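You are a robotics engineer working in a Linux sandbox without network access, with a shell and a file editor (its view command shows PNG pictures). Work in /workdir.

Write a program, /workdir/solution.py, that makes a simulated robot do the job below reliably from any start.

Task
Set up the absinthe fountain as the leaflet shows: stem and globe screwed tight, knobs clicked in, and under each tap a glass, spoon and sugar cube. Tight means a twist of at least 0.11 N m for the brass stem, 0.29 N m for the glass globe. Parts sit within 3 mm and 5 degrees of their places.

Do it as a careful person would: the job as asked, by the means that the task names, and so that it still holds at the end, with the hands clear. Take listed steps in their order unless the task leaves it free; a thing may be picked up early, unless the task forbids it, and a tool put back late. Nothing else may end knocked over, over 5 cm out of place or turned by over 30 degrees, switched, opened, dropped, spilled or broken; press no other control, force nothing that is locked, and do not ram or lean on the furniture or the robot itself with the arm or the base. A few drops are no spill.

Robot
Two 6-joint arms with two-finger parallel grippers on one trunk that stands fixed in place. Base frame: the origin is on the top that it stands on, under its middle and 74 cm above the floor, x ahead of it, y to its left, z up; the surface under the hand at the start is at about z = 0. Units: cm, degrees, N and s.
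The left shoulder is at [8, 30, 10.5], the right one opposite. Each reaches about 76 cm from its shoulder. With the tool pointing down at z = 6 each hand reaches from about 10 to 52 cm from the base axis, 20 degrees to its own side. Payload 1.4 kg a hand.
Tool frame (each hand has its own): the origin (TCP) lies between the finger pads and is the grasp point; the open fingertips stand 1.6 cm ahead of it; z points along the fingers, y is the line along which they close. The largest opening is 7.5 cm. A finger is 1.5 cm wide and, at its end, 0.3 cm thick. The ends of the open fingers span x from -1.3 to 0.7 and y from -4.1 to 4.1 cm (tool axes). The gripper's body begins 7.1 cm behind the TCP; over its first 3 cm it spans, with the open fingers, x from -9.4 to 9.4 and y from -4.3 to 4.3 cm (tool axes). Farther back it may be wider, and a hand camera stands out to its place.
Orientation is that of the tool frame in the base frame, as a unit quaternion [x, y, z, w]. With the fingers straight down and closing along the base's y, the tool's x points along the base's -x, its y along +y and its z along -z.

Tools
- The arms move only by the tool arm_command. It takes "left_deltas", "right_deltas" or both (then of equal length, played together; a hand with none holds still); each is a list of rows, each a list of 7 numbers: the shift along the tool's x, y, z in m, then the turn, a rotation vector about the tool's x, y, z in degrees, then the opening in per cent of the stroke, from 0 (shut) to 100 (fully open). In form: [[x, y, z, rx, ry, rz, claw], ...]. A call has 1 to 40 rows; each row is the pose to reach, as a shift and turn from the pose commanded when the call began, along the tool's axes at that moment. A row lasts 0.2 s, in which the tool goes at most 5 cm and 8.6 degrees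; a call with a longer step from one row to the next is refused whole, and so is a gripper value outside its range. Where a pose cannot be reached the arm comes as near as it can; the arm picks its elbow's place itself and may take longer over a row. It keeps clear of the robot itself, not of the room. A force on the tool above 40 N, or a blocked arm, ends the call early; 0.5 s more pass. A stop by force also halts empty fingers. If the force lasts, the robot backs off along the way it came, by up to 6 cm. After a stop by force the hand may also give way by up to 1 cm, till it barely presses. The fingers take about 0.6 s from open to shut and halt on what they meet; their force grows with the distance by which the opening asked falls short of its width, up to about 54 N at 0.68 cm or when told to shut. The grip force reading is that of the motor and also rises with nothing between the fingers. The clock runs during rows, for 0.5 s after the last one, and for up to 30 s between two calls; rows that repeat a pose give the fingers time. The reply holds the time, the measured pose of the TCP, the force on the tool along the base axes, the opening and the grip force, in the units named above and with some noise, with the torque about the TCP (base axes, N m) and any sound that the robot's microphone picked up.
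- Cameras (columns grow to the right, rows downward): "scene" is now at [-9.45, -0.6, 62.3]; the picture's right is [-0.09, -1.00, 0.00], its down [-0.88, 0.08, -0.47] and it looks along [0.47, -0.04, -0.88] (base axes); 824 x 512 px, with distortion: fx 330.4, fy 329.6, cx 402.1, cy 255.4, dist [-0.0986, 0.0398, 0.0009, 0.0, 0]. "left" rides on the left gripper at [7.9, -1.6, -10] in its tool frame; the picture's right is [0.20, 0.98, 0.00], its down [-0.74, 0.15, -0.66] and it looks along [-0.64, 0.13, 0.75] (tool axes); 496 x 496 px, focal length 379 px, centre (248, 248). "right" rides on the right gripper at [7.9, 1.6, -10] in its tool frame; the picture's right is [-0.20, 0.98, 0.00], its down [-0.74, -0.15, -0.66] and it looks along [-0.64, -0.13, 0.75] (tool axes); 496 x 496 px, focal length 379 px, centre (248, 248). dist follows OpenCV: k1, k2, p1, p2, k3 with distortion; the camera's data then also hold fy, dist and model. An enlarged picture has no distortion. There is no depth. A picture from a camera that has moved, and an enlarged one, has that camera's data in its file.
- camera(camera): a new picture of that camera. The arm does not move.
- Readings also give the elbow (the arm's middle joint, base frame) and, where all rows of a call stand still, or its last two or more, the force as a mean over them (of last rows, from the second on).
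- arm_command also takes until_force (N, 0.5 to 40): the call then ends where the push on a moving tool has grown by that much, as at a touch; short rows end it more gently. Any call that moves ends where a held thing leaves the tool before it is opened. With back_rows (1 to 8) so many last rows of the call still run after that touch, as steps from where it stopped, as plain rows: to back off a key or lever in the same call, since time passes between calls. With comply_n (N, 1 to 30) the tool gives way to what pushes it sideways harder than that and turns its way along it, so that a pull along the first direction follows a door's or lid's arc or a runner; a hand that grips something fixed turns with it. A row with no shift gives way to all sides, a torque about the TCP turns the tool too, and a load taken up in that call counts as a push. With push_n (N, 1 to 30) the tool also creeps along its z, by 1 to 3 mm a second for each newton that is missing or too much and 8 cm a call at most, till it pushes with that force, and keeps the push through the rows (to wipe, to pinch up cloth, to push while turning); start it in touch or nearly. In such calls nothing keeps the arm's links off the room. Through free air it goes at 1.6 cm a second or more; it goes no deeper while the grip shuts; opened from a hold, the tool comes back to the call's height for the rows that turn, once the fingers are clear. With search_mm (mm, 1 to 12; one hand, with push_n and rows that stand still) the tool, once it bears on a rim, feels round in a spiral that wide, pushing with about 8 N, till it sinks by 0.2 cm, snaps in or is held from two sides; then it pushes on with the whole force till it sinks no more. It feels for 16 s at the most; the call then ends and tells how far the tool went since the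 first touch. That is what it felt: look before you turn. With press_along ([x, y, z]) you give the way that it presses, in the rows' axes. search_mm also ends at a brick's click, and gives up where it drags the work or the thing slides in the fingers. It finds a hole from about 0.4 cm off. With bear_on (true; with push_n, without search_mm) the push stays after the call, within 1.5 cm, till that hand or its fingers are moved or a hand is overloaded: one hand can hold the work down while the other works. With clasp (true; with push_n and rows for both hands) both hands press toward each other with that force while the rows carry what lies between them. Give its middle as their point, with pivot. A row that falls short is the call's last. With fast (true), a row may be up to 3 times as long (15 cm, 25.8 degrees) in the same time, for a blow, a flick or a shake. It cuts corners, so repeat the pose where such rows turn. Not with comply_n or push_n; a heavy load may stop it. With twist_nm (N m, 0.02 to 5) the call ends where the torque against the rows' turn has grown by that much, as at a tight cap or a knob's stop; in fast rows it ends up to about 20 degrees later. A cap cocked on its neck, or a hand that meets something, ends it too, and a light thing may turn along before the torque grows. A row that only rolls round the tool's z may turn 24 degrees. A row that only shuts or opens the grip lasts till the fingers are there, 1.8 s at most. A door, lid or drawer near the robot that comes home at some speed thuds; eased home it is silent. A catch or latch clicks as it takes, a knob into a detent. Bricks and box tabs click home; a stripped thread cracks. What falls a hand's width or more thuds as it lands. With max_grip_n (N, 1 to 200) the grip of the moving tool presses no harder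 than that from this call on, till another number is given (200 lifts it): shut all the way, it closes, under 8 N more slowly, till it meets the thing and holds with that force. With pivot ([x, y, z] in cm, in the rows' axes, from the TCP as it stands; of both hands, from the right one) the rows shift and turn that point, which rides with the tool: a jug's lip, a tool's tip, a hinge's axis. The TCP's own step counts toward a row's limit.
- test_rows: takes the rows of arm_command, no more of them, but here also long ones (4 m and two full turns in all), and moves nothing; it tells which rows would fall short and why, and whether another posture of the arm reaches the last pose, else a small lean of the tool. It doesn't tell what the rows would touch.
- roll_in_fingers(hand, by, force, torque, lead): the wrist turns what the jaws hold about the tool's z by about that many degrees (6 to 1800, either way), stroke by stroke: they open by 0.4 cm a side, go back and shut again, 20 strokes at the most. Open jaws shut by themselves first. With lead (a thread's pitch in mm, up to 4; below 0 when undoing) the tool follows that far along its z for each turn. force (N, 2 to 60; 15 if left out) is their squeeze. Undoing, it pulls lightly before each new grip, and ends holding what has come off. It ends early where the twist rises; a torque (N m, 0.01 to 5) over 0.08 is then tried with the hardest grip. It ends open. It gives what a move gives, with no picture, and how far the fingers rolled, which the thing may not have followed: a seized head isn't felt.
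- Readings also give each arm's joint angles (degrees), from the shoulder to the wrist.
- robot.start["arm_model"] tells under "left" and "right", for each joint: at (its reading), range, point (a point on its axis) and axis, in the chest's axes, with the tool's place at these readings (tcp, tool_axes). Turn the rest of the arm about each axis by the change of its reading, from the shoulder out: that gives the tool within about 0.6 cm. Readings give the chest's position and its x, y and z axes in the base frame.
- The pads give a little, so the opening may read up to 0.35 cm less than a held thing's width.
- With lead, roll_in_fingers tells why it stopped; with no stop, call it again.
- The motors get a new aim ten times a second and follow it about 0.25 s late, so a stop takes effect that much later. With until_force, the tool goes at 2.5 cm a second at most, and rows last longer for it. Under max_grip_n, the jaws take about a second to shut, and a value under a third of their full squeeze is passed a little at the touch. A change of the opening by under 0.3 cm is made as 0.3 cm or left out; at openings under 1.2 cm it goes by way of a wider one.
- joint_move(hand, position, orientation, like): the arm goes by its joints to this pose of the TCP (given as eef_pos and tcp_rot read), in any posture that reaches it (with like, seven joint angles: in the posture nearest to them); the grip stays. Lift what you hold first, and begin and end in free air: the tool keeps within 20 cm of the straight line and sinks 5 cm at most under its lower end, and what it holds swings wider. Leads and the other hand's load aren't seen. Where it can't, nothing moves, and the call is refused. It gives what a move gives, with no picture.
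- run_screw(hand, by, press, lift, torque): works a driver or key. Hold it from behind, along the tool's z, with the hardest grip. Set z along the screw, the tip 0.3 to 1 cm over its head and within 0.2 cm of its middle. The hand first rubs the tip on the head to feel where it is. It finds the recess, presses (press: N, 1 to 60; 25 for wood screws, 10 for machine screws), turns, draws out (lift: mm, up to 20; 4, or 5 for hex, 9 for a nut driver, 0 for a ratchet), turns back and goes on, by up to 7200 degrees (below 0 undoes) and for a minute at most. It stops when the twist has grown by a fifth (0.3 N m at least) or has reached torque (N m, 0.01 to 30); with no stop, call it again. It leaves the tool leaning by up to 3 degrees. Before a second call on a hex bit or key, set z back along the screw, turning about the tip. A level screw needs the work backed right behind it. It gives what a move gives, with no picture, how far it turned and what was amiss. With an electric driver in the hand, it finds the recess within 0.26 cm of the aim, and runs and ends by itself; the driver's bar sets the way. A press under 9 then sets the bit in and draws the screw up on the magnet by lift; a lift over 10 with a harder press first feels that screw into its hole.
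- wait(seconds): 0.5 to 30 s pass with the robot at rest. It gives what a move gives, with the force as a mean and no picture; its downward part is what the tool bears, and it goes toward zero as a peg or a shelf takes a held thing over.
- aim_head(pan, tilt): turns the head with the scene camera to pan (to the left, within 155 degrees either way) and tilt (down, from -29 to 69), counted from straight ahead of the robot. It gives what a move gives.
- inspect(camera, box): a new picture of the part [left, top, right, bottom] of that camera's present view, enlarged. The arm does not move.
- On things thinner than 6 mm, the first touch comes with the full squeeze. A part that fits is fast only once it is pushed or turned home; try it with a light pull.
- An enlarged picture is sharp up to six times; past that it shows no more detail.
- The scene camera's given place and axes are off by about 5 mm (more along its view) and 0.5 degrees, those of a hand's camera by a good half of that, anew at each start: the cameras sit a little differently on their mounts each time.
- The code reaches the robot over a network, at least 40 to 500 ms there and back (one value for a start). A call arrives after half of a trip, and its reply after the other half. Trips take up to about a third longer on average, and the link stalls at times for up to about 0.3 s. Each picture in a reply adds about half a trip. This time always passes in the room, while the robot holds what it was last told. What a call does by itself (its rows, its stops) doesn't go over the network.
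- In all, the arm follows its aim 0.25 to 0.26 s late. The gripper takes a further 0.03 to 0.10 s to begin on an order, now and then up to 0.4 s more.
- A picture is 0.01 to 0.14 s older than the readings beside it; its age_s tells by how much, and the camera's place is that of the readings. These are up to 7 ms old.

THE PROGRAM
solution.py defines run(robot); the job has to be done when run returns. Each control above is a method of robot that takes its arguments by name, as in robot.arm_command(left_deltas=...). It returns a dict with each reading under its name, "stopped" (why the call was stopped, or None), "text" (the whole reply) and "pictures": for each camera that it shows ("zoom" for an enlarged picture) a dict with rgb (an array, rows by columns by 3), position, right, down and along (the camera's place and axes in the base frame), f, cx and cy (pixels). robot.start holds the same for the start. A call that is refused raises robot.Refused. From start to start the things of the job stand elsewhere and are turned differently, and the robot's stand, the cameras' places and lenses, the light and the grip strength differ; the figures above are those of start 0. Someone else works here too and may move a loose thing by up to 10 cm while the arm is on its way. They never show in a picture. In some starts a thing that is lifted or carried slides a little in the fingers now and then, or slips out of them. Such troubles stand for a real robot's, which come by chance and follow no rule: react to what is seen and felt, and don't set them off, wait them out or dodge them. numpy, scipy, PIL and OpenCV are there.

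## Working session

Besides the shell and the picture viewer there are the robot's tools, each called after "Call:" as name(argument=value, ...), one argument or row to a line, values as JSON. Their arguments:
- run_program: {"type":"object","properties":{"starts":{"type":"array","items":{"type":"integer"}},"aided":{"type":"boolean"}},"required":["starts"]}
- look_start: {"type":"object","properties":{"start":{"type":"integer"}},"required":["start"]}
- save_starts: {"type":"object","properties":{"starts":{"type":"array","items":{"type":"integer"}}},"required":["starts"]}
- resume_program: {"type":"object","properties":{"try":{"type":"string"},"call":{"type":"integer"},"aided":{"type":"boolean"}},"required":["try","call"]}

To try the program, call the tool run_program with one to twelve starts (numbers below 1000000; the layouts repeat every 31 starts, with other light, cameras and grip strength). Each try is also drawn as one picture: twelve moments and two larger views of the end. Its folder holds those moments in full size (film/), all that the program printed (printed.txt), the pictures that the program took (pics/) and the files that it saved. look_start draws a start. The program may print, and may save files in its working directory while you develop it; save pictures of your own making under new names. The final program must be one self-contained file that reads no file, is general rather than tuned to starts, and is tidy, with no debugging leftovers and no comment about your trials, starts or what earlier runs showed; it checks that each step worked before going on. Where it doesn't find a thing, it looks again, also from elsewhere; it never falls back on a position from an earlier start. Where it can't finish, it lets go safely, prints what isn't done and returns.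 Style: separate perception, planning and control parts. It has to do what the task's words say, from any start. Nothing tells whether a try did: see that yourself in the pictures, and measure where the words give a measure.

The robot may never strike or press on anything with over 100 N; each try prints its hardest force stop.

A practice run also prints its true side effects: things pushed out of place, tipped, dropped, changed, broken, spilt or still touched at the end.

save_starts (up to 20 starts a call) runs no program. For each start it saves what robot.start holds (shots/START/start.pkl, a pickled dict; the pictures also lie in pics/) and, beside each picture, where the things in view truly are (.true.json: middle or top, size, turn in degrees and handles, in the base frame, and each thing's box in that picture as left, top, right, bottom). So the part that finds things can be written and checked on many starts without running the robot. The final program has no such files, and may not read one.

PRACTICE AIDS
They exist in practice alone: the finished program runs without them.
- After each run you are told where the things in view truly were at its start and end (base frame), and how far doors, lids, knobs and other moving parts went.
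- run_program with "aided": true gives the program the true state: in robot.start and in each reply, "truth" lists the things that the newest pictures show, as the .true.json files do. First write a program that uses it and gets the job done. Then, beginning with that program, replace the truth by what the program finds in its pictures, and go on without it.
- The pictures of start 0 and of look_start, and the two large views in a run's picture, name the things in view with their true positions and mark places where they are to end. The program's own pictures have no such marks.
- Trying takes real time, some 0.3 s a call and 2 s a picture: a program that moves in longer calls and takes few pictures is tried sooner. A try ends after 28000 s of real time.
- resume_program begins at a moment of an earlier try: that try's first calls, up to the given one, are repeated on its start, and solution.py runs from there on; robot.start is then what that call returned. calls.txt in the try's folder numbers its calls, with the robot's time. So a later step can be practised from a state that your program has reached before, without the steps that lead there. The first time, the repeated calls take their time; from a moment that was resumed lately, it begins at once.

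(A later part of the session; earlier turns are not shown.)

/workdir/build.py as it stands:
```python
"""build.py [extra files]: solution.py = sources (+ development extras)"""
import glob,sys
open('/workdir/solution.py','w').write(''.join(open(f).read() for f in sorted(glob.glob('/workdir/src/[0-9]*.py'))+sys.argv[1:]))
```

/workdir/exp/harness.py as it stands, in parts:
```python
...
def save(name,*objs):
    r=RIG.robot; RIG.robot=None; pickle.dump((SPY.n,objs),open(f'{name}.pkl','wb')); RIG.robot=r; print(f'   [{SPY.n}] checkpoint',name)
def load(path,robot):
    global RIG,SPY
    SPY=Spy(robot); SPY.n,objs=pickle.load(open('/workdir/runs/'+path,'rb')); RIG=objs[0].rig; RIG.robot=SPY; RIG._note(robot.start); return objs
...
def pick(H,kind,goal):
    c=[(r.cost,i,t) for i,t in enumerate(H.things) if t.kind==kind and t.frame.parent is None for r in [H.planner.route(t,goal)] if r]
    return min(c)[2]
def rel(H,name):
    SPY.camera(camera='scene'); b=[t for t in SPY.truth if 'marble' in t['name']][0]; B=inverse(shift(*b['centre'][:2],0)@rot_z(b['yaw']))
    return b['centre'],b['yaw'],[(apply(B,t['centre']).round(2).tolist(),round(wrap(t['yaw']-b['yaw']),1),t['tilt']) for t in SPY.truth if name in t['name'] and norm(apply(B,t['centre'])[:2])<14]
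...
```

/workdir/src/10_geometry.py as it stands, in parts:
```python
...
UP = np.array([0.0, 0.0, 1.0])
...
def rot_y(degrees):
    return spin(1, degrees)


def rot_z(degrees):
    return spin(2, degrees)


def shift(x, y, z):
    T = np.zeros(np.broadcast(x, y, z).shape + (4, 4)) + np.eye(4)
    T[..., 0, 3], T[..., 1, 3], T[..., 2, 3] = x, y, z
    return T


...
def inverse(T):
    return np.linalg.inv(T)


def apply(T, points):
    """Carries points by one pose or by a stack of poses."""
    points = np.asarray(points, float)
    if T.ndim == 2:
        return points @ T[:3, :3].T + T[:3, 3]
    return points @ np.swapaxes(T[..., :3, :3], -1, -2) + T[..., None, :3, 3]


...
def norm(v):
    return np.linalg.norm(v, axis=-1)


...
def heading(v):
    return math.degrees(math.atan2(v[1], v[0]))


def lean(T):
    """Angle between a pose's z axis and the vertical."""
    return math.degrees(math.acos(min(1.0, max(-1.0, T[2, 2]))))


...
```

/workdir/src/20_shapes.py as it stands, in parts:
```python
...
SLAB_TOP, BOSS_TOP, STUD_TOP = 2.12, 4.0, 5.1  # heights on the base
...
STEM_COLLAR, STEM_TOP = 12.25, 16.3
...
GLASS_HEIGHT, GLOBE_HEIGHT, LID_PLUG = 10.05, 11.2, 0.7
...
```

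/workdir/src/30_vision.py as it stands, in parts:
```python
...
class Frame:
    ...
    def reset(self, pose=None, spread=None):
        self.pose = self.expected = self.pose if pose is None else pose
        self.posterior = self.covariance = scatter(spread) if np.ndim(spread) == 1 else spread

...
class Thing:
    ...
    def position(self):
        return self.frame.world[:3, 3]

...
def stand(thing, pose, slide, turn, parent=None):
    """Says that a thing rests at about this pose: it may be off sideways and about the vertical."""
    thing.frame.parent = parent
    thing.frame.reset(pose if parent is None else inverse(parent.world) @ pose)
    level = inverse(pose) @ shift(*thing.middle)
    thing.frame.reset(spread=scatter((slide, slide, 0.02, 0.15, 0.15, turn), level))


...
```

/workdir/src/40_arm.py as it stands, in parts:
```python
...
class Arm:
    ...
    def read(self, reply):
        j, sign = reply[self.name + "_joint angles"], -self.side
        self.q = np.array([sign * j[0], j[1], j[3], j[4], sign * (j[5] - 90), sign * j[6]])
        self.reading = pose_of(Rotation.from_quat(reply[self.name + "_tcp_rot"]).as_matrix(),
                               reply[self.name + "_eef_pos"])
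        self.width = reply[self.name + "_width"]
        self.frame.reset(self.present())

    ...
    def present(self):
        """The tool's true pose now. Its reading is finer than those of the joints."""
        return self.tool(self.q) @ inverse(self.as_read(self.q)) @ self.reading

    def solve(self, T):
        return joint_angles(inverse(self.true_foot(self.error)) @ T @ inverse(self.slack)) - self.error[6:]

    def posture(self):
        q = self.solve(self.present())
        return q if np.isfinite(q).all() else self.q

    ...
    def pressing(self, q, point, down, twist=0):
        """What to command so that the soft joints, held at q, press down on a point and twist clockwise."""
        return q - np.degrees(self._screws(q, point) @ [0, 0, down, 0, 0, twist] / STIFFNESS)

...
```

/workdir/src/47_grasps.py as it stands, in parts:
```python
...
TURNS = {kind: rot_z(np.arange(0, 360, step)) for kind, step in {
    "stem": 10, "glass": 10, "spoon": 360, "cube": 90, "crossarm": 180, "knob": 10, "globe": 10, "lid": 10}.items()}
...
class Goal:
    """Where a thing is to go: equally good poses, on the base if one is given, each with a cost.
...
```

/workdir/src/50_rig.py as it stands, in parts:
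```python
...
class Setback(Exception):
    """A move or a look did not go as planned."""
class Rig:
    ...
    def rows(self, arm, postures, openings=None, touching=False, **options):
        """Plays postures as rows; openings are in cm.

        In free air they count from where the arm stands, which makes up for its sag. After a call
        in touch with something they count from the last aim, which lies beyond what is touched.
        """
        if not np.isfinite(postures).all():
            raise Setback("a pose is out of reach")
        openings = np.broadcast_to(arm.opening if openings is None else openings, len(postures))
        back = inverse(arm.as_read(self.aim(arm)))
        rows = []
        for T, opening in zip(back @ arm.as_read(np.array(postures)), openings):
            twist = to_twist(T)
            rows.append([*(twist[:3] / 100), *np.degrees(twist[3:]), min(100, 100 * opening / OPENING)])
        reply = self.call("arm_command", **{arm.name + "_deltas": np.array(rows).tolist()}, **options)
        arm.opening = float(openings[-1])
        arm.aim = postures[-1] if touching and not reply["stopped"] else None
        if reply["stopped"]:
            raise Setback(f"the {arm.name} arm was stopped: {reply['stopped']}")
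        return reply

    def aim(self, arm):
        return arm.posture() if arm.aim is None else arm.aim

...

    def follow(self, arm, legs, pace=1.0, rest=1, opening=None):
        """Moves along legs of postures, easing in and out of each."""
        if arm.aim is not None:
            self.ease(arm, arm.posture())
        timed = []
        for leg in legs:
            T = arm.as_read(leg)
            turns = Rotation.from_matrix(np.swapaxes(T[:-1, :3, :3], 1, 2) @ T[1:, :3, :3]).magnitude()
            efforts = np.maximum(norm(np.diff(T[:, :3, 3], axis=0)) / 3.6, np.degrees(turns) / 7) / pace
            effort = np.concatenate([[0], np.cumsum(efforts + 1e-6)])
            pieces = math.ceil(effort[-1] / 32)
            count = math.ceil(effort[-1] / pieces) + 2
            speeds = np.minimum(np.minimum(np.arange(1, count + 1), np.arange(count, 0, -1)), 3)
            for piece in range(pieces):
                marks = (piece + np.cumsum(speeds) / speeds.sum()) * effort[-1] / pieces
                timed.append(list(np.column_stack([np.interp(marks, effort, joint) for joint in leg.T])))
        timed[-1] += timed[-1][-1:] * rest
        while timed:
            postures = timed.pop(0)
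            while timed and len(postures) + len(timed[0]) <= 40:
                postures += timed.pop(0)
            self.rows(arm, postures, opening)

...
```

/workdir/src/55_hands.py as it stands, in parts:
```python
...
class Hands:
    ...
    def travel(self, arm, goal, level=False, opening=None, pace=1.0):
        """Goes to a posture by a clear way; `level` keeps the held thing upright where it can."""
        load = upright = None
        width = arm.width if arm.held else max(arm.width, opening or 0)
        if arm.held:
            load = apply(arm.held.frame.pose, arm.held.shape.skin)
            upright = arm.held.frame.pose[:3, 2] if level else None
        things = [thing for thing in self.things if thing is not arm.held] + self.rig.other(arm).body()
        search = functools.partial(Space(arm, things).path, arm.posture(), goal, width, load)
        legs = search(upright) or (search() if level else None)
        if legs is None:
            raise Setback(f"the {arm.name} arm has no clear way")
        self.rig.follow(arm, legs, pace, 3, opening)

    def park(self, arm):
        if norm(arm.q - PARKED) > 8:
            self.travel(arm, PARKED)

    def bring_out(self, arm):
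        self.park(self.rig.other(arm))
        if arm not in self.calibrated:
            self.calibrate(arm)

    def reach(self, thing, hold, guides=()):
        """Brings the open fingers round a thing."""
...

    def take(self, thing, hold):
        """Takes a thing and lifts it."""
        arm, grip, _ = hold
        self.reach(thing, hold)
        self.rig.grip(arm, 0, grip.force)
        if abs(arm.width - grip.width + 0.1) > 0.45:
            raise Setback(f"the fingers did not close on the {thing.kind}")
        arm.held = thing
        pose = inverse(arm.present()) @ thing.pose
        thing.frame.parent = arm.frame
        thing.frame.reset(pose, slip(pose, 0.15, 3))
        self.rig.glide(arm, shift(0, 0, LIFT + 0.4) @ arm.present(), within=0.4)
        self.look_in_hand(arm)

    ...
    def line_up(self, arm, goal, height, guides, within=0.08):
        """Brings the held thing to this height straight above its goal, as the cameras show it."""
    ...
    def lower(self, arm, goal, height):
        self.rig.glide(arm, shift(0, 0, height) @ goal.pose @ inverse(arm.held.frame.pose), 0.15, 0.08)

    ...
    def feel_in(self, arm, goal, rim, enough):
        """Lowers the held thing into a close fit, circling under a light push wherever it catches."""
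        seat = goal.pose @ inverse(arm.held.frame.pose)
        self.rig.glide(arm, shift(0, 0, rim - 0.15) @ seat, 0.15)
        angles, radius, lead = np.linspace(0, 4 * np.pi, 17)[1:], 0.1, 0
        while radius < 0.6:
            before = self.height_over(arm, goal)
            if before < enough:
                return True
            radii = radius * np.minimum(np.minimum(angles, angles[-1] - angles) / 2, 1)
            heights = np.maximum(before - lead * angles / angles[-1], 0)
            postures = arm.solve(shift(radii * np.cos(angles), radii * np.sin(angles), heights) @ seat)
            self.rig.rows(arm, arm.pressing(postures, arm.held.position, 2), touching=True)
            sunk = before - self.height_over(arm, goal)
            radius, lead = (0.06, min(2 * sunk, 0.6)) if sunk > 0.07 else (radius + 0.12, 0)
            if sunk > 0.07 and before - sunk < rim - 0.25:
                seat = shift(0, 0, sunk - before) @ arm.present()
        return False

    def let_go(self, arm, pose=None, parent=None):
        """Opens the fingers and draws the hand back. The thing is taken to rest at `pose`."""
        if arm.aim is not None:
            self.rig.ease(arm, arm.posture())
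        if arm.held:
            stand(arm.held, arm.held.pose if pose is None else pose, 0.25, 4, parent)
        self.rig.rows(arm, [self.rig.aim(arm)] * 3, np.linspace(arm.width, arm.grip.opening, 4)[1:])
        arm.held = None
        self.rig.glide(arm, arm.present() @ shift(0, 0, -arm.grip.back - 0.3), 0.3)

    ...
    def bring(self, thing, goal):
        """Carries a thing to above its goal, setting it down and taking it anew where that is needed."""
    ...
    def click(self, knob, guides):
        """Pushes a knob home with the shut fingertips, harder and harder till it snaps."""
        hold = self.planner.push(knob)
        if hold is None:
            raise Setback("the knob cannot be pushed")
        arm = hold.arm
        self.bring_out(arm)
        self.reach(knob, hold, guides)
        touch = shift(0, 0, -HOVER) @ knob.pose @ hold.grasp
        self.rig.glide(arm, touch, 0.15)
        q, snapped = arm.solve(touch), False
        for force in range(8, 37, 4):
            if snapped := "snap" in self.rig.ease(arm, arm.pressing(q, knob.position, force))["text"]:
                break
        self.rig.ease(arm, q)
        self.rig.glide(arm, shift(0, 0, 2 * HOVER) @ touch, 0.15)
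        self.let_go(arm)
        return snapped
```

Call:
resume_program(
  try="034_start3",
  call=678,
  aided=true,
)

```text
start 3: the program ran to its end; ended at 1088 s after 65 calls; force stops 0; side effects: fountain globe is still touched; picture: runs/037_start3/film.png
truly, at the start (base frame, cm): marble base middle [32.7, -6.1, 2.6], turned -89.0 degrees; brass crossarm middle [34.8, -46.6, 1.5], turned 7.0 degrees; brass lid middle [36.7, 31.8, 1.9], turned 31.0 degrees; absinthe glass middle [25.1, 15.1, 5.0], turned 17.0 degrees; slotted spoon middle [42.9, -18.2, 1.7], turned 5.0 degrees; sugar cube middle [44.8, -0.2, 1.2], turned -83.0 degrees; absinthe glass middle [25.8, 34.2, 5.0], turned 7.0 degrees; slotted spoon middle [48.7, -17.7, 1.7], turned 5.0 degrees; sugar cube middle [45.8, -4.5, 1.2], turned -73.0 degrees; brass stem middle [22.6, -20.9, 1.5], turned 87.0 degrees; green tap knob middle [15.5, -10.3, 0.9], turned -121.0 degrees; green tap knob middle [26.3, -35.9, 0.9], turned -55.0 degrees; glass globe middle [45.7, 15.4, 5.6], turned 15.0 degrees; small wooden block middle [40.5, -31.5, 1.0], turned 0.0 degrees; spoon rest middle [45.7, -16.6, 0.8], turned -85.0 degrees; pick block middle [33.5, 51.0, 1.3], turned 0.0 degrees
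truly, at the end (base frame, cm): marble base middle [32.5, -6.0, 2.6], turned -90.0 degrees; brass crossarm middle [32.4, -6.0, 17.7], turned 95.0 degrees; brass lid middle [36.7, 31.8, 1.9], turned 31.0 degrees; absinthe glass middle [32.6, 3.8, 7.1], turned 9.0 degrees; slotted spoon middle [30.2, 3.6, 12.3], turned -91.0 degrees; sugar cube middle [32.3, -16.3, 13.2], turned 179.0 degrees; absinthe glass middle [32.5, -15.8, 7.1], turned -43.0 degrees; slotted spoon middle [30.0, -16.2, 12.3], turned -91.0 degrees; sugar cube middle [32.6, 3.7, 13.2], turned -91.0 degrees; brass stem middle [32.5, -6.0, 12.2], turned -140.0 degrees; green tap knob middle [33.1, -13.5, 19.0], turned -134.0 degrees; green tap knob middle [31.8, 1.5, 19.0], turned -143.0 degrees; glass globe middle [32.5, -6.0, 24.8], turned -47.0 degrees; sugar dish middle [45.3, -2.3, 0.4], turned -78.0 degrees; spoon rest middle [45.7, -16.6, 0.8], turned -85.0 degrees; fountain leaflet middle [63.9, -7.4, 13.3], turned -92.0 degrees
04] 0.03 ([32.5, -6.0, 2.6], -90.0) (71.0, 0) [95.0, -140.0] 0 [-0.19 -0.2  10.42] 16.7
0.6 [ -2.15   6.86 -12.55  -1.43] [-0.06, -0.22, 5.94] 0.18 ([32.5, -6.0, 2.6], -90.0) (71.0, 0) [95.0, -140.0] 0 [-0.17 -0.22 10.42] 17.6
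0.8 [ -1.98   8.62 -14.06  -1.92] [0.47, 1.51, 4.41] 0.23 ([32.5, -6.0, 2.6], -90.0) (70.0, 0) [95.0, -140.0] 0 [-0.23 -0.28 10.41] 18.4
0.8 [ -2.17   6.49 -12.3   -1.46] [0.48, 0.14, 6.31] 0.17 ([32.5, -6.0, 2.6], -90.0) (69.0, 0) [95.0, -140.0] 0 [-0.23 -0.29 10.41] 19.6
1 [ -1.66   5.63 -11.17  -1.52] [1.5, 1.1, 5.36] 0.21 ([32.5, -6.0, 2.6], -90.0) (67.0, 0) [95.0, -140.0] 0 [-0.26 -0.33 10.41] 21.0
1 [ -2.31   6.65 -12.53  -1.6 ] [1.19, 0.74, 6.05] 0.25 ([32.5, -6.0, 2.6], -90.0) (66.0, 0) [95.0, -140.0] 0 [-0.25 -0.32 10.41] 22.4
1.2 [ -4.3    9.14 -16.14  -1.91] [0.51, 2.1, 5.66] 0.2 ([32.5, -6.0, 2.6], -90.0) (64.0, 0) [95.0, -140.0] 0 [-0.25 -0.34 10.42] 24.0
1.2 [ -3.21   6.28 -12.86  -1.51] [1.12, 0.83, 6.41] 0.24 ([32.5, -6.0, 2.6], -90.0) (63.0, 0) [95.0, -140.0] 0 [-0.27 -0.35 10.42] 25.9
1.4 [ -2.95   3.9  -10.53  -1.29] [2.26, 1.01, 6.34] 0.29 ([32.5, -6.0, 2.6], -90.0) (60.0, 0) [95.0, -140.0] 0 [-0.3  -0.37 10.41] 28.2
1.4 [-1.66  3.02 -8.61 -1.31] [1.88, 1.58, 4.71] 0.3 ([32.5, -6.0, 2.6], -90.0) (59.0, 0) [95.0, -140.0] 0 [-0.29 -0.39 10.42] 30.2
1.6 [-2.48  2.93 -9.01 -1.31] [2.88, 1.12, 5.64] 0.34 ([32.5, -6.0, 2.6], -90.0) (58.0, 0) [95.0, -140.0] 0 [-0.3  -0.41 10.4 ] 32.8
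1.6 [-2.79  2.3  -8.35 -1.13] [1.67, 2.18, 5.68] 0.35 ([32.5, -6.0, 2.6], -90.0) (57.0, 0) [95.0, -140.0] 0 [-0.28 -0.43 10.39] 35.5
1.8 [-2.99  2.64 -8.94 -1.28] [2.58, 1.54, 6.11] 0.37 ([32.5, -6.0, 2.6], -90.0) (54.0, 0) [95.0, -140.0] 0 [-0.34 -0.46 10.41] 38.5
1.8 [-1.13 -0.02 -5.28 -1.2 ] [2.45, 1.12, 6.11] 0.5 ([32.5, -6.0, 2.6], -90.0) (51.0, 0) [95.0, -140.0] 0 [-0.35 -0.44 10.41] 41.5
2 [-1.54  0.31 -5.72 -1.35] [1.44, 2.58, 4.6] 0.66 ([32.5, -6.0, 2.6], -90.0) (48.0, 0) [95.0, -140.0] 0 [-0.37 -0.47 10.4 ] 44.6
2 [-1.12  1.26 -6.52 -1.55] [1.73, 3.02, 4.9] 0.65 ([32.5, -6.0, 2.6], -90.0) (47.0, 0) [95.0, -140.0] 0 [-0.4  -0.44 10.41] 47.3
2.3 [ 1.5  -2.56 -1.98 -1.85] [2.51, 3.38, 4.26] 0.74 ([32.5, -6.0, 2.6], -90.0) (46.0, 0) [95.0, -140.0] 0 [-0.51 -0.38 10.42] 50.2
2.6 [-1.62 -2.17 -4.54 -1.59] [1.76, 4.94, 3.13] 0.82 ([32.5, -6.0, 2.6], -90.0) (43.0, 0) [95.0, -140.0] 0 [-0.56 -0.37 10.42] 54.1
0 [ 4.69 -0.27 -2.18 -0.79] [-3.36, -0.28, 4.17] 0.36 ([32.5, -6.0, 2.6], -90.0) (43.0, 0) [95.0, -140.0] 0 [-0.14  0.03 10.37] 53.3
```

```bash
cd /workdir && cut -c1-330 runs/037_start3/printed.txt | head -11
```

```text
shut [-0.28, -0.24, 0.71] 0.06 ([32.5, -6.0, 2.6], -90.0) (87.0, 0) [95.0, -140.0] 0 [ 0.02  0.12 10.58] -0.1
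   [685] stopped: stopped in row 4 (left hand): the torque grew by the amount asked; the commanded pose is now the measured one
stop [0.3, 3.4, -0.1] -0.21 ([32.5, -6.0, 2.6], -90.0) (71.0, 0) [95.0, -140.0] 0 [-0.04 -0.01 10.56] 16.1
[{'name': 'glass globe', 'centre': [32.5, -6.0, 24.8], 'size': [9.6, 9.6, 11.2], 'yaw': -19.0, 'tilt': 0, 'foot_top_z': [19.2, 30.4]}]
   [686] checkpoint a
0.4 [-0.27  4.   -8.78 -0.94] [0.04, 0.82, 4.04] 0.03 ([32.5, -6.0, 2.6], -90.0) (71.0, 0) [95.0, -140.0] 0 [-0.19 -0.2  10.42] 16.7
0.6 [ -2.15   6.86 -12.55  -1.43] [-0.06, -0.22, 5.94] 0.18 ([32.5, -6.0, 2.6], -90.0) (71.0, 0) [95.0, -140.0] 0 [-0.17 -0.22 10.42] 17.6
0.8 [ -1.98   8.62 -14.06  -1.92] [0.47, 1.51, 4.41] 0.23 ([32.5, -6.0, 2.6], -90.0) (70.0, 0) [95.0, -140.0] 0 [-0.23 -0.28 10.41] 18.4
0.8 [ -2.17   6.49 -12.3   -1.46] [0.48, 0.14, 6.31] 0.17 ([32.5, -6.0, 2.6], -90.0) (69.0, 0) [95.0, -140.0] 0 [-0.23 -0.29 10.41] 19.6
1 [ -1.66   5.63 -11.17  -1.52] [1.5, 1.1, 5.36] 0.21 ([32.5, -6.0, 2.6], -90.0) (67.0, 0) [95.0, -140.0] 0 [-0.26 -0.33 10.41] 21.0
1 [ -2.31   6.65 -12.53  -1.6 ] [1.19, 0.74, 6.05] 0.25 ([32.5, -6.0, 2.6], -90.0) (66.0, 0) [95.0, -140.0] 0 [-0.25 -0.32 10.41] 22.4
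```

```bash
cd /workdir && python - <<'EOF'
s=open('src/55_hands.py').read()
s+='''
    def screw(self, thing, torque, guides):
        """Turns a part down its thread stroke by stroke, till it holds against this torque."""
        hold, span = self.planner.stroke(thing)
        if hold is None:
            raise Setback(f"the {thing.kind} cannot be turned")
        rig, arm = self.rig, hold.arm
        self.bring_out(arm)
        self.reach(thing, hold, guides)
        stroke = arm.solve(thing.pose @ rot_z(-np.linspace(0, span, span // 5 + 1)) @ hold.grasp)
        seated = False
        for _ in range(5 * 360 // span):
            self.shut_on(thing, hold)
            if not seated:
                seated = rig.rows(arm, list(stroke[1:]), touching=True, twist_nm=0.08)["stopped"]
            elif self.tighten(thing, hold, span, torque):
                return self.let_go(arm)
            else:
                seated = False
            back = stroke[norm(stroke - arm.posture()).argmin()::-1]
            rig.grip(arm, hold.grip.opening)
            rig.rows(arm, [*back, back[-1], back[-1]], touching=True)
        raise Setback(f"the {thing.kind} did not come tight")

    def tighten(self, thing, hold, span, torque):
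        """Twists a gripped part harder and harder, without pushing it aside, till the wrist reads this torque."""
        arm, _, grasp = hold
        axis, readings = apply(thing.pose, grasp[2, 3] * UP), [0]
        for twist in np.arange(0.3, 3.5, 0.1):
            angle = -heading((inverse(thing.pose) @ arm.present() @ inverse(grasp))[:3, 0])
            q = arm.solve(thing.pose @ rot_z(-angle) @ grasp)
            if angle > span or min(readings[-2:]) >= torque:
                break
            readings.append(self.rig.ease(arm, arm.pressing(q, axis, 5, twist))[arm.name + "_torque"][2])
        self.rig.ease(arm, arm.pressing(q, axis, 0, 0.2))
        return min(readings[-2:]) >= torque
'''
s=s.replace('''        self.rig.grip(arm, 0, grip.force)
        if abs(arm.width - grip.width + 0.1) > 0.45:
            raise Setback(f"the fingers did not close on the {thing.kind}")
        arm.held = thing
''','''        self.shut_on(thing, hold)
        arm.held = thing
''')
s=s.replace('''    def take(self''','''    def shut_on(self, thing, hold):
        arm, grip, _ = hold
        self.rig.grip(arm, 0, grip.force)
        if abs(arm.width - grip.width + 0.15) > 0.45:
            raise Setback(f"the fingers did not close on the {thing.kind}")

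    def take(self''')
s=s.replace("        arm, grip, _ = hold\n        self.reach(thing, hold)","        arm = hold.arm\n        self.reach(thing, hold)")
s=s.replace('''        if arm.aim is not None:
            self.rig.ease(arm, arm.posture())
        if arm.held:
            stand(arm.held, arm.held.pose if pose is None else pose, 0.25, 4, parent)
        self.rig.rows(arm, [self.rig.aim(arm)] * 3, np.linspace(arm.width, arm.grip.opening, 4)[1:])
''','''        if arm.held:
            stand(arm.held, arm.held.pose if pose is None else pose, 0.25, 4, parent)
        self.rig.rows(arm, [self.rig.aim(arm)] * 3, np.linspace(arm.width, arm.grip.opening, 4)[1:])
''')
s=s.replace('''            if before < enough:
                return True
''','''            if before < enough:
                self.rig.relax(arm)
                return True
''')
open('src/55_hands.py','w').write(s)
s=open('src/50_rig.py').read()
s=s.replace('''        if reply["stopped"]:
            raise''','''        if reply["stopped"] and not ("twist_nm" in options and "torque" in reply["stopped"]):
            raise''')
s=s.replace('''    def follow(self, arm, legs, pace=1.0, rest=1, opening=None):
        """Moves along legs of postures, easing in and out of each."""
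        if arm.aim is not None:
            self.ease(arm, arm.posture())
''','''    def relax(self, arm):
        """Takes the aim back to where the arm stands, so that it no longer presses."""
        if arm.aim is not None:
            self.ease(arm, arm.posture())
            arm.aim = None

    def follow(self, arm, legs, pace=1.0, rest=1, opening=None):
        """Moves along legs of postures, easing in and out of each."""
        self.relax(arm)
''')
open('src/50_rig.py','w').write(s)
EOF
cat > exp/e18.py <<'EOF'
def main(robot):
    H,th,gl=load('033_start3/c.pkl',robot); rig=H.rig; top=BOSS_TOP+STEM_COLLAR
    e=rig.ease
    def ease(arm,q,**k):
        r=e(arm,q,**k); print('  ',r[arm.name+'_torque'][2],r[arm.name+'_contact_force'],end=''); return r
    rig.ease=ease
    gl.frame.reset(shift(0,0,-.17)@gl.frame.pose,(.03,.2)); H.screw(gl,.5,[H.base]); del rig.ease; print(rel(H,'globe'),rel(H,'crossarm')[2]); stand(gl,shift(0,0,top+3-gl.position[2])@gl.pose,.05,1,H.base.frame); save('a',H,th,gl)
    P=shift(0,0,GLOBE_HEIGHT-LID_PLUG)
    goal=Goal([P@shift(0,0,2.8*np.sin(np.radians(l)))@TURNS['lid']@rot_y(-l) for l in(0,6,12)],gl,2,np.repeat([0,2,5],36)); lid=pick(H,'lid',goal)
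    arm,g=H.bring(lid,goal); H.line_up(arm,g,1.1,[H.base,gl]); print(rel(H,'lid')[2],apply(inverse(H.base.pose),lid.middle),lean(g.pose)); save('b',H,th,gl,arm,g,lid)
    H.lower(arm,g,.1); print(rel(H,'lid')[2]); H.let_go(arm,g.pose,gl.frame); print(rel(H,'lid')[2]); H.park(arm); save('c',H)
EOF
python build.py exp/harness.py exp/e18.py
```

```text
(no output)
```

Call:
resume_program(
  try="033_start3",
  call=621,
  aided=true,
)

```text
start 3: the program ran to its end; ended at 1164 s after 125 calls; force stops 0; side effects: none; picture: runs/038_start3/film.png
truly, at the start (base frame, cm): marble base middle [32.7, -6.1, 2.6], turned -89.0 degrees; brass crossarm middle [34.8, -46.6, 1.5], turned 7.0 degrees; brass lid middle [36.7, 31.8, 1.9], turned 31.0 degrees; absinthe glass middle [25.1, 15.1, 5.0], turned 17.0 degrees; slotted spoon middle [42.9, -18.2, 1.7], turned 5.0 degrees; sugar cube middle [44.8, -0.2, 1.2], turned -83.0 degrees; absinthe glass middle [25.8, 34.2, 5.0], turned 7.0 degrees; slotted spoon middle [48.7, -17.7, 1.7], turned 5.0 degrees; sugar cube middle [45.8, -4.5, 1.2], turned -73.0 degrees; brass stem middle [22.6, -20.9, 1.5], turned 87.0 degrees; green tap knob middle [15.5, -10.3, 0.9], turned -121.0 degrees; green tap knob middle [26.3, -35.9, 0.9], turned -55.0 degrees; glass globe middle [45.7, 15.4, 5.6], turned 15.0 degrees; small wooden block middle [40.5, -31.5, 1.0], turned 0.0 degrees; spoon rest middle [45.7, -16.6, 0.8], turned -85.0 degrees; pick block middle [33.5, 51.0, 1.3], turned 0.0 degrees
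truly, at the end (base frame, cm): marble base middle [32.5, -6.0, 2.6], turned -90.0 degrees; brass crossarm middle [32.4, -6.0, 17.7], turned 95.0 degrees; brass lid middle [32.4, -6.1, 31.5], turned -24.0 degrees; absinthe glass middle [32.6, 3.8, 7.1], turned 9.0 degrees; slotted spoon middle [30.2, 3.6, 12.3], turned -91.0 degrees; sugar cube middle [32.3, -16.3, 13.2], turned 179.0 degrees; absinthe glass middle [32.5, -15.8, 7.1], turned -43.0 degrees; slotted spoon middle [30.0, -16.2, 12.3], turned -91.0 degrees; sugar cube middle [32.6, 3.7, 13.2], turned -91.0 degrees; brass stem middle [32.5, -6.0, 12.2], turned -140.0 degrees; green tap knob middle [33.1, -13.5, 19.0], turned -134.0 degrees; green tap knob middle [31.8, 1.5, 19.0], turned -143.0 degrees; glass globe middle [32.5, -6.0, 24.8], turned -40.0 degrees
   [676] stopped: stopped in row 3 (left hand): the torque grew by the amount asked; the commanded pose is now the measured one
   0.02 [0.9, 1.8, 5.0]   0.07 [1.3, -0.5, 7.1]   0.09 [1.2, 1.9, 2.5]   0.11 [0.7, 0.5, 5.7]   0.08 [2.0, 0.3, 6.0]   0.15 [1.4, 2.5, 3.2]   0.1 [0.4, 0.4, 6.7]   0.16 [2.1, 0.0, 6.7]   0.22 [1.8, 2.7, 3.8]   0.16 [2.5, 1.2, 6.5]   0.2 [2.6, 1.2, 6.4]   0.19 [4.0, 2.6, 5.7]   0.19 [4.2, 1.1, 5.5]   0.32 [2.8, 1.4, 5.6]   0.28 [3.7, 1.7, 5.3]   0.34 [4.0, 1.3, 5.3]   0.46 [4.0, 2.5, 5.5]   0.44 [5.0, 2.0, 6.2]   0.55 [3.5, 2.8, 4.7]   0.7 [4.5, 2.3, 5.4]   0.36 [-1.0, -0.1, 0.1]([32.5, -6.0, 2.6], -90.0, [([0.0, 0.0, 24.8], 50.0, 0)]) [([0.0, -0.1, 17.7], -175.0, 0)]
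   [704] checkpoint a
[([0.1, 0.0, 32.3], 67.0, 0)] [ 0.07  0.07 32.44] 0.3330045976961981
   [739] checkpoint b
[([0.1, -0.1, 31.5], 66.0, 0)]
[([0.1, -0.1, 31.5], 66.0, 0)]
   [746] checkpoint c
```

```bash
cd /workdir; ls -la . src exp; wc -l src/*.py; cat build.py
```

```text
.:
total 148
drwxr-xr-x  9 agent agent  4096 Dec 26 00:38 .
drwxr-xr-x 22 root  root   4096 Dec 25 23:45 ..
-rw-r--r--  1 agent agent   221 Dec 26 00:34 build.py
drwxr-xr-x  2 agent agent  4096 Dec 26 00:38 data
-rw-r--r--  1 agent agent  1491 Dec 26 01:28 dev.py
drwxr-xr-x  2 agent agent  4096 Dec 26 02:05 exp
-rw-r--r--  1 agent agent   707 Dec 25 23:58 mont.py
drwxr-xr-x  2 agent agent  4096 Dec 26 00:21 pics
drwxr-xr-x 54 agent agent  4096 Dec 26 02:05 runs
drwxr-xr-x 18 agent agent  4096 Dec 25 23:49 shots
-rw-r--r--  1 agent agent   511 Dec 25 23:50 show_truth.py
-rw-r--r--  1 agent agent 95491 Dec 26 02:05 solution.py
drwxr-xr-x  2 agent agent  4096 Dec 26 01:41 src
drwxr-xr-x  3 agent agent  4096 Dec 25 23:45 start0

exp:
total 172
drwxr-xr-x 2 agent agent 4096 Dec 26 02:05 .
drwxr-xr-x 9 agent agent 4096 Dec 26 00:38 ..
-rw-r--r-- 1 agent agent  530 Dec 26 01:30 d1.py
-rw-r--r-- 1 agent agent  423 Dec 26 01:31 d2.py
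-rw-r--r-- 1 agent agent 1549 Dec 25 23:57 e1.py
-rw-r--r-- 1 agent agent 1381 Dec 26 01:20 e10.py
-rw-r--r-- 1 agent agent  403 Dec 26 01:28 e11.py
-rw-r--r-- 1 agent agent  983 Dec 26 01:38 e12.py
-rw-r--r-- 1 agent agent 1196 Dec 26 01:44 e13.py
-rw-r--r-- 1 agent agent 1074 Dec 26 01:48 e14.py
-rw-r--r-- 1 agent agent 1121 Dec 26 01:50 e15.py
-rw-r--r-- 1 agent agent  873 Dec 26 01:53 e16.py
-rw-r--r-- 1 agent agent 1380 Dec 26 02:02 e17.py
-rw-r--r-- 1 agent agent  973 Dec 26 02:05 e18.py
-rw-r--r-- 1 agent agent 1611 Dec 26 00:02 e2.py
-rw-r--r-- 1 agent agent 2394 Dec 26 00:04 e3.py
-rw-r--r-- 1 agent agent 2638 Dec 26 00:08 e4.py
-rw-r--r-- 1 agent agent  892 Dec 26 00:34 e5.py
-rw-r--r-- 1 agent agent  538 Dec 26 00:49 e6.py
-rw-r--r-- 1 agent agent 1055 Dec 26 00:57 e7.py
-rw-r--r-- 1 agent agent  944 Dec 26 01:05 e8.py
-rw-r--r-- 1 agent agent  814 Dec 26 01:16 e9.py
-rw-r--r-- 1 agent agent  710 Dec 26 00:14 f1.py
-rw-r--r-- 1 agent agent 1241 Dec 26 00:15 f2.py
-rw-r--r-- 1 agent agent  879 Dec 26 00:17 f3.py
-rw-r--r-- 1 agent agent 3071 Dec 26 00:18 f4.py
-rw-r--r-- 1 agent agent 1922 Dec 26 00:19 f5.py
-rw-r--r-- 1 agent agent 1478 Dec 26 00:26 f6.py
-rw-r--r-- 1 agent agent 1776 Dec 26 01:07 feas1.py
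-rw-r--r-- 1 agent agent 1423 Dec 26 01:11 feas2.py
-rw-r--r-- 1 agent agent 1168 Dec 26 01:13 feas3.py
-rw-r--r-- 1 agent agent  935 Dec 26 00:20 g1.py
-rw-r--r-- 1 agent agent 1888 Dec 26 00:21 g2.py
-rw-r--r-- 1 agent agent  537 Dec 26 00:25 g3.py
-rw-r--r-- 1 agent agent 1040 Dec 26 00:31 h1.py
-rw-r--r-- 1 agent agent 6538 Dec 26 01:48 harness.py
-rw-r--r-- 1 agent agent 2064 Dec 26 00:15 shapefit.py
-rw-r--r-- 1 agent agent 1552 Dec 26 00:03 v2.py
-rw-r--r-- 1 agent agent 1449 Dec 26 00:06 v3.py
-rw-r--r-- 1 agent agent  560 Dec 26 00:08 v4.py
-rw-r--r-- 1 agent agent  490 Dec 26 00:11 v5.py
-rw-r--r-- 1 agent agent 3758 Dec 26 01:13 world.py

src:
total 120
drwxr-xr-x 2 agent agent  4096 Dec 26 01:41 .
drwxr-xr-x 9 agent agent  4096 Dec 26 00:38 ..
-rw-r--r-- 1 agent agent   555 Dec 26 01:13 00_head.py
-rw-r--r-- 1 agent agent  2608 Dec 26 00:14 10_geometry.py
-rw-r--r-- 1 agent agent 18446 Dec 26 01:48 20_shapes.py
-rw-r--r-- 1 agent agent 16288 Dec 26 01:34 30_vision.py
-rw-r--r-- 1 agent agent  7420 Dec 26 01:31 40_arm.py
-rw-r--r-- 1 agent agent  7204 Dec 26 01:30 45_room.py
-rw-r--r-- 1 agent agent 12691 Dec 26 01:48 47_grasps.py
-rw-r--r-- 1 agent agent  8844 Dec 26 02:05 50_rig.py
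-rw-r--r-- 1 agent agent 13924 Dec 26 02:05 55_hands.py
-rw-r--r-- 1 agent agent  5114 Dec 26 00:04 kin0.py
   16 src/00_head.py
   99 src/10_geometry.py
  385 src/20_shapes.py
  335 src/30_vision.py
  153 src/40_arm.py
  138 src/45_room.py
  230 src/47_grasps.py
  181 src/50_rig.py
  284 src/55_hands.py
   87 src/kin0.py
 1908 total
"""build.py [extra files]: solution.py = sources (+ development extras)"""
import glob,sys
open('/workdir/solution.py','w').write(''.join(open(f).read() for f in sorted(glob.glob('/workdir/src/[0-9]*.py'))+sys.argv[1:]))
```

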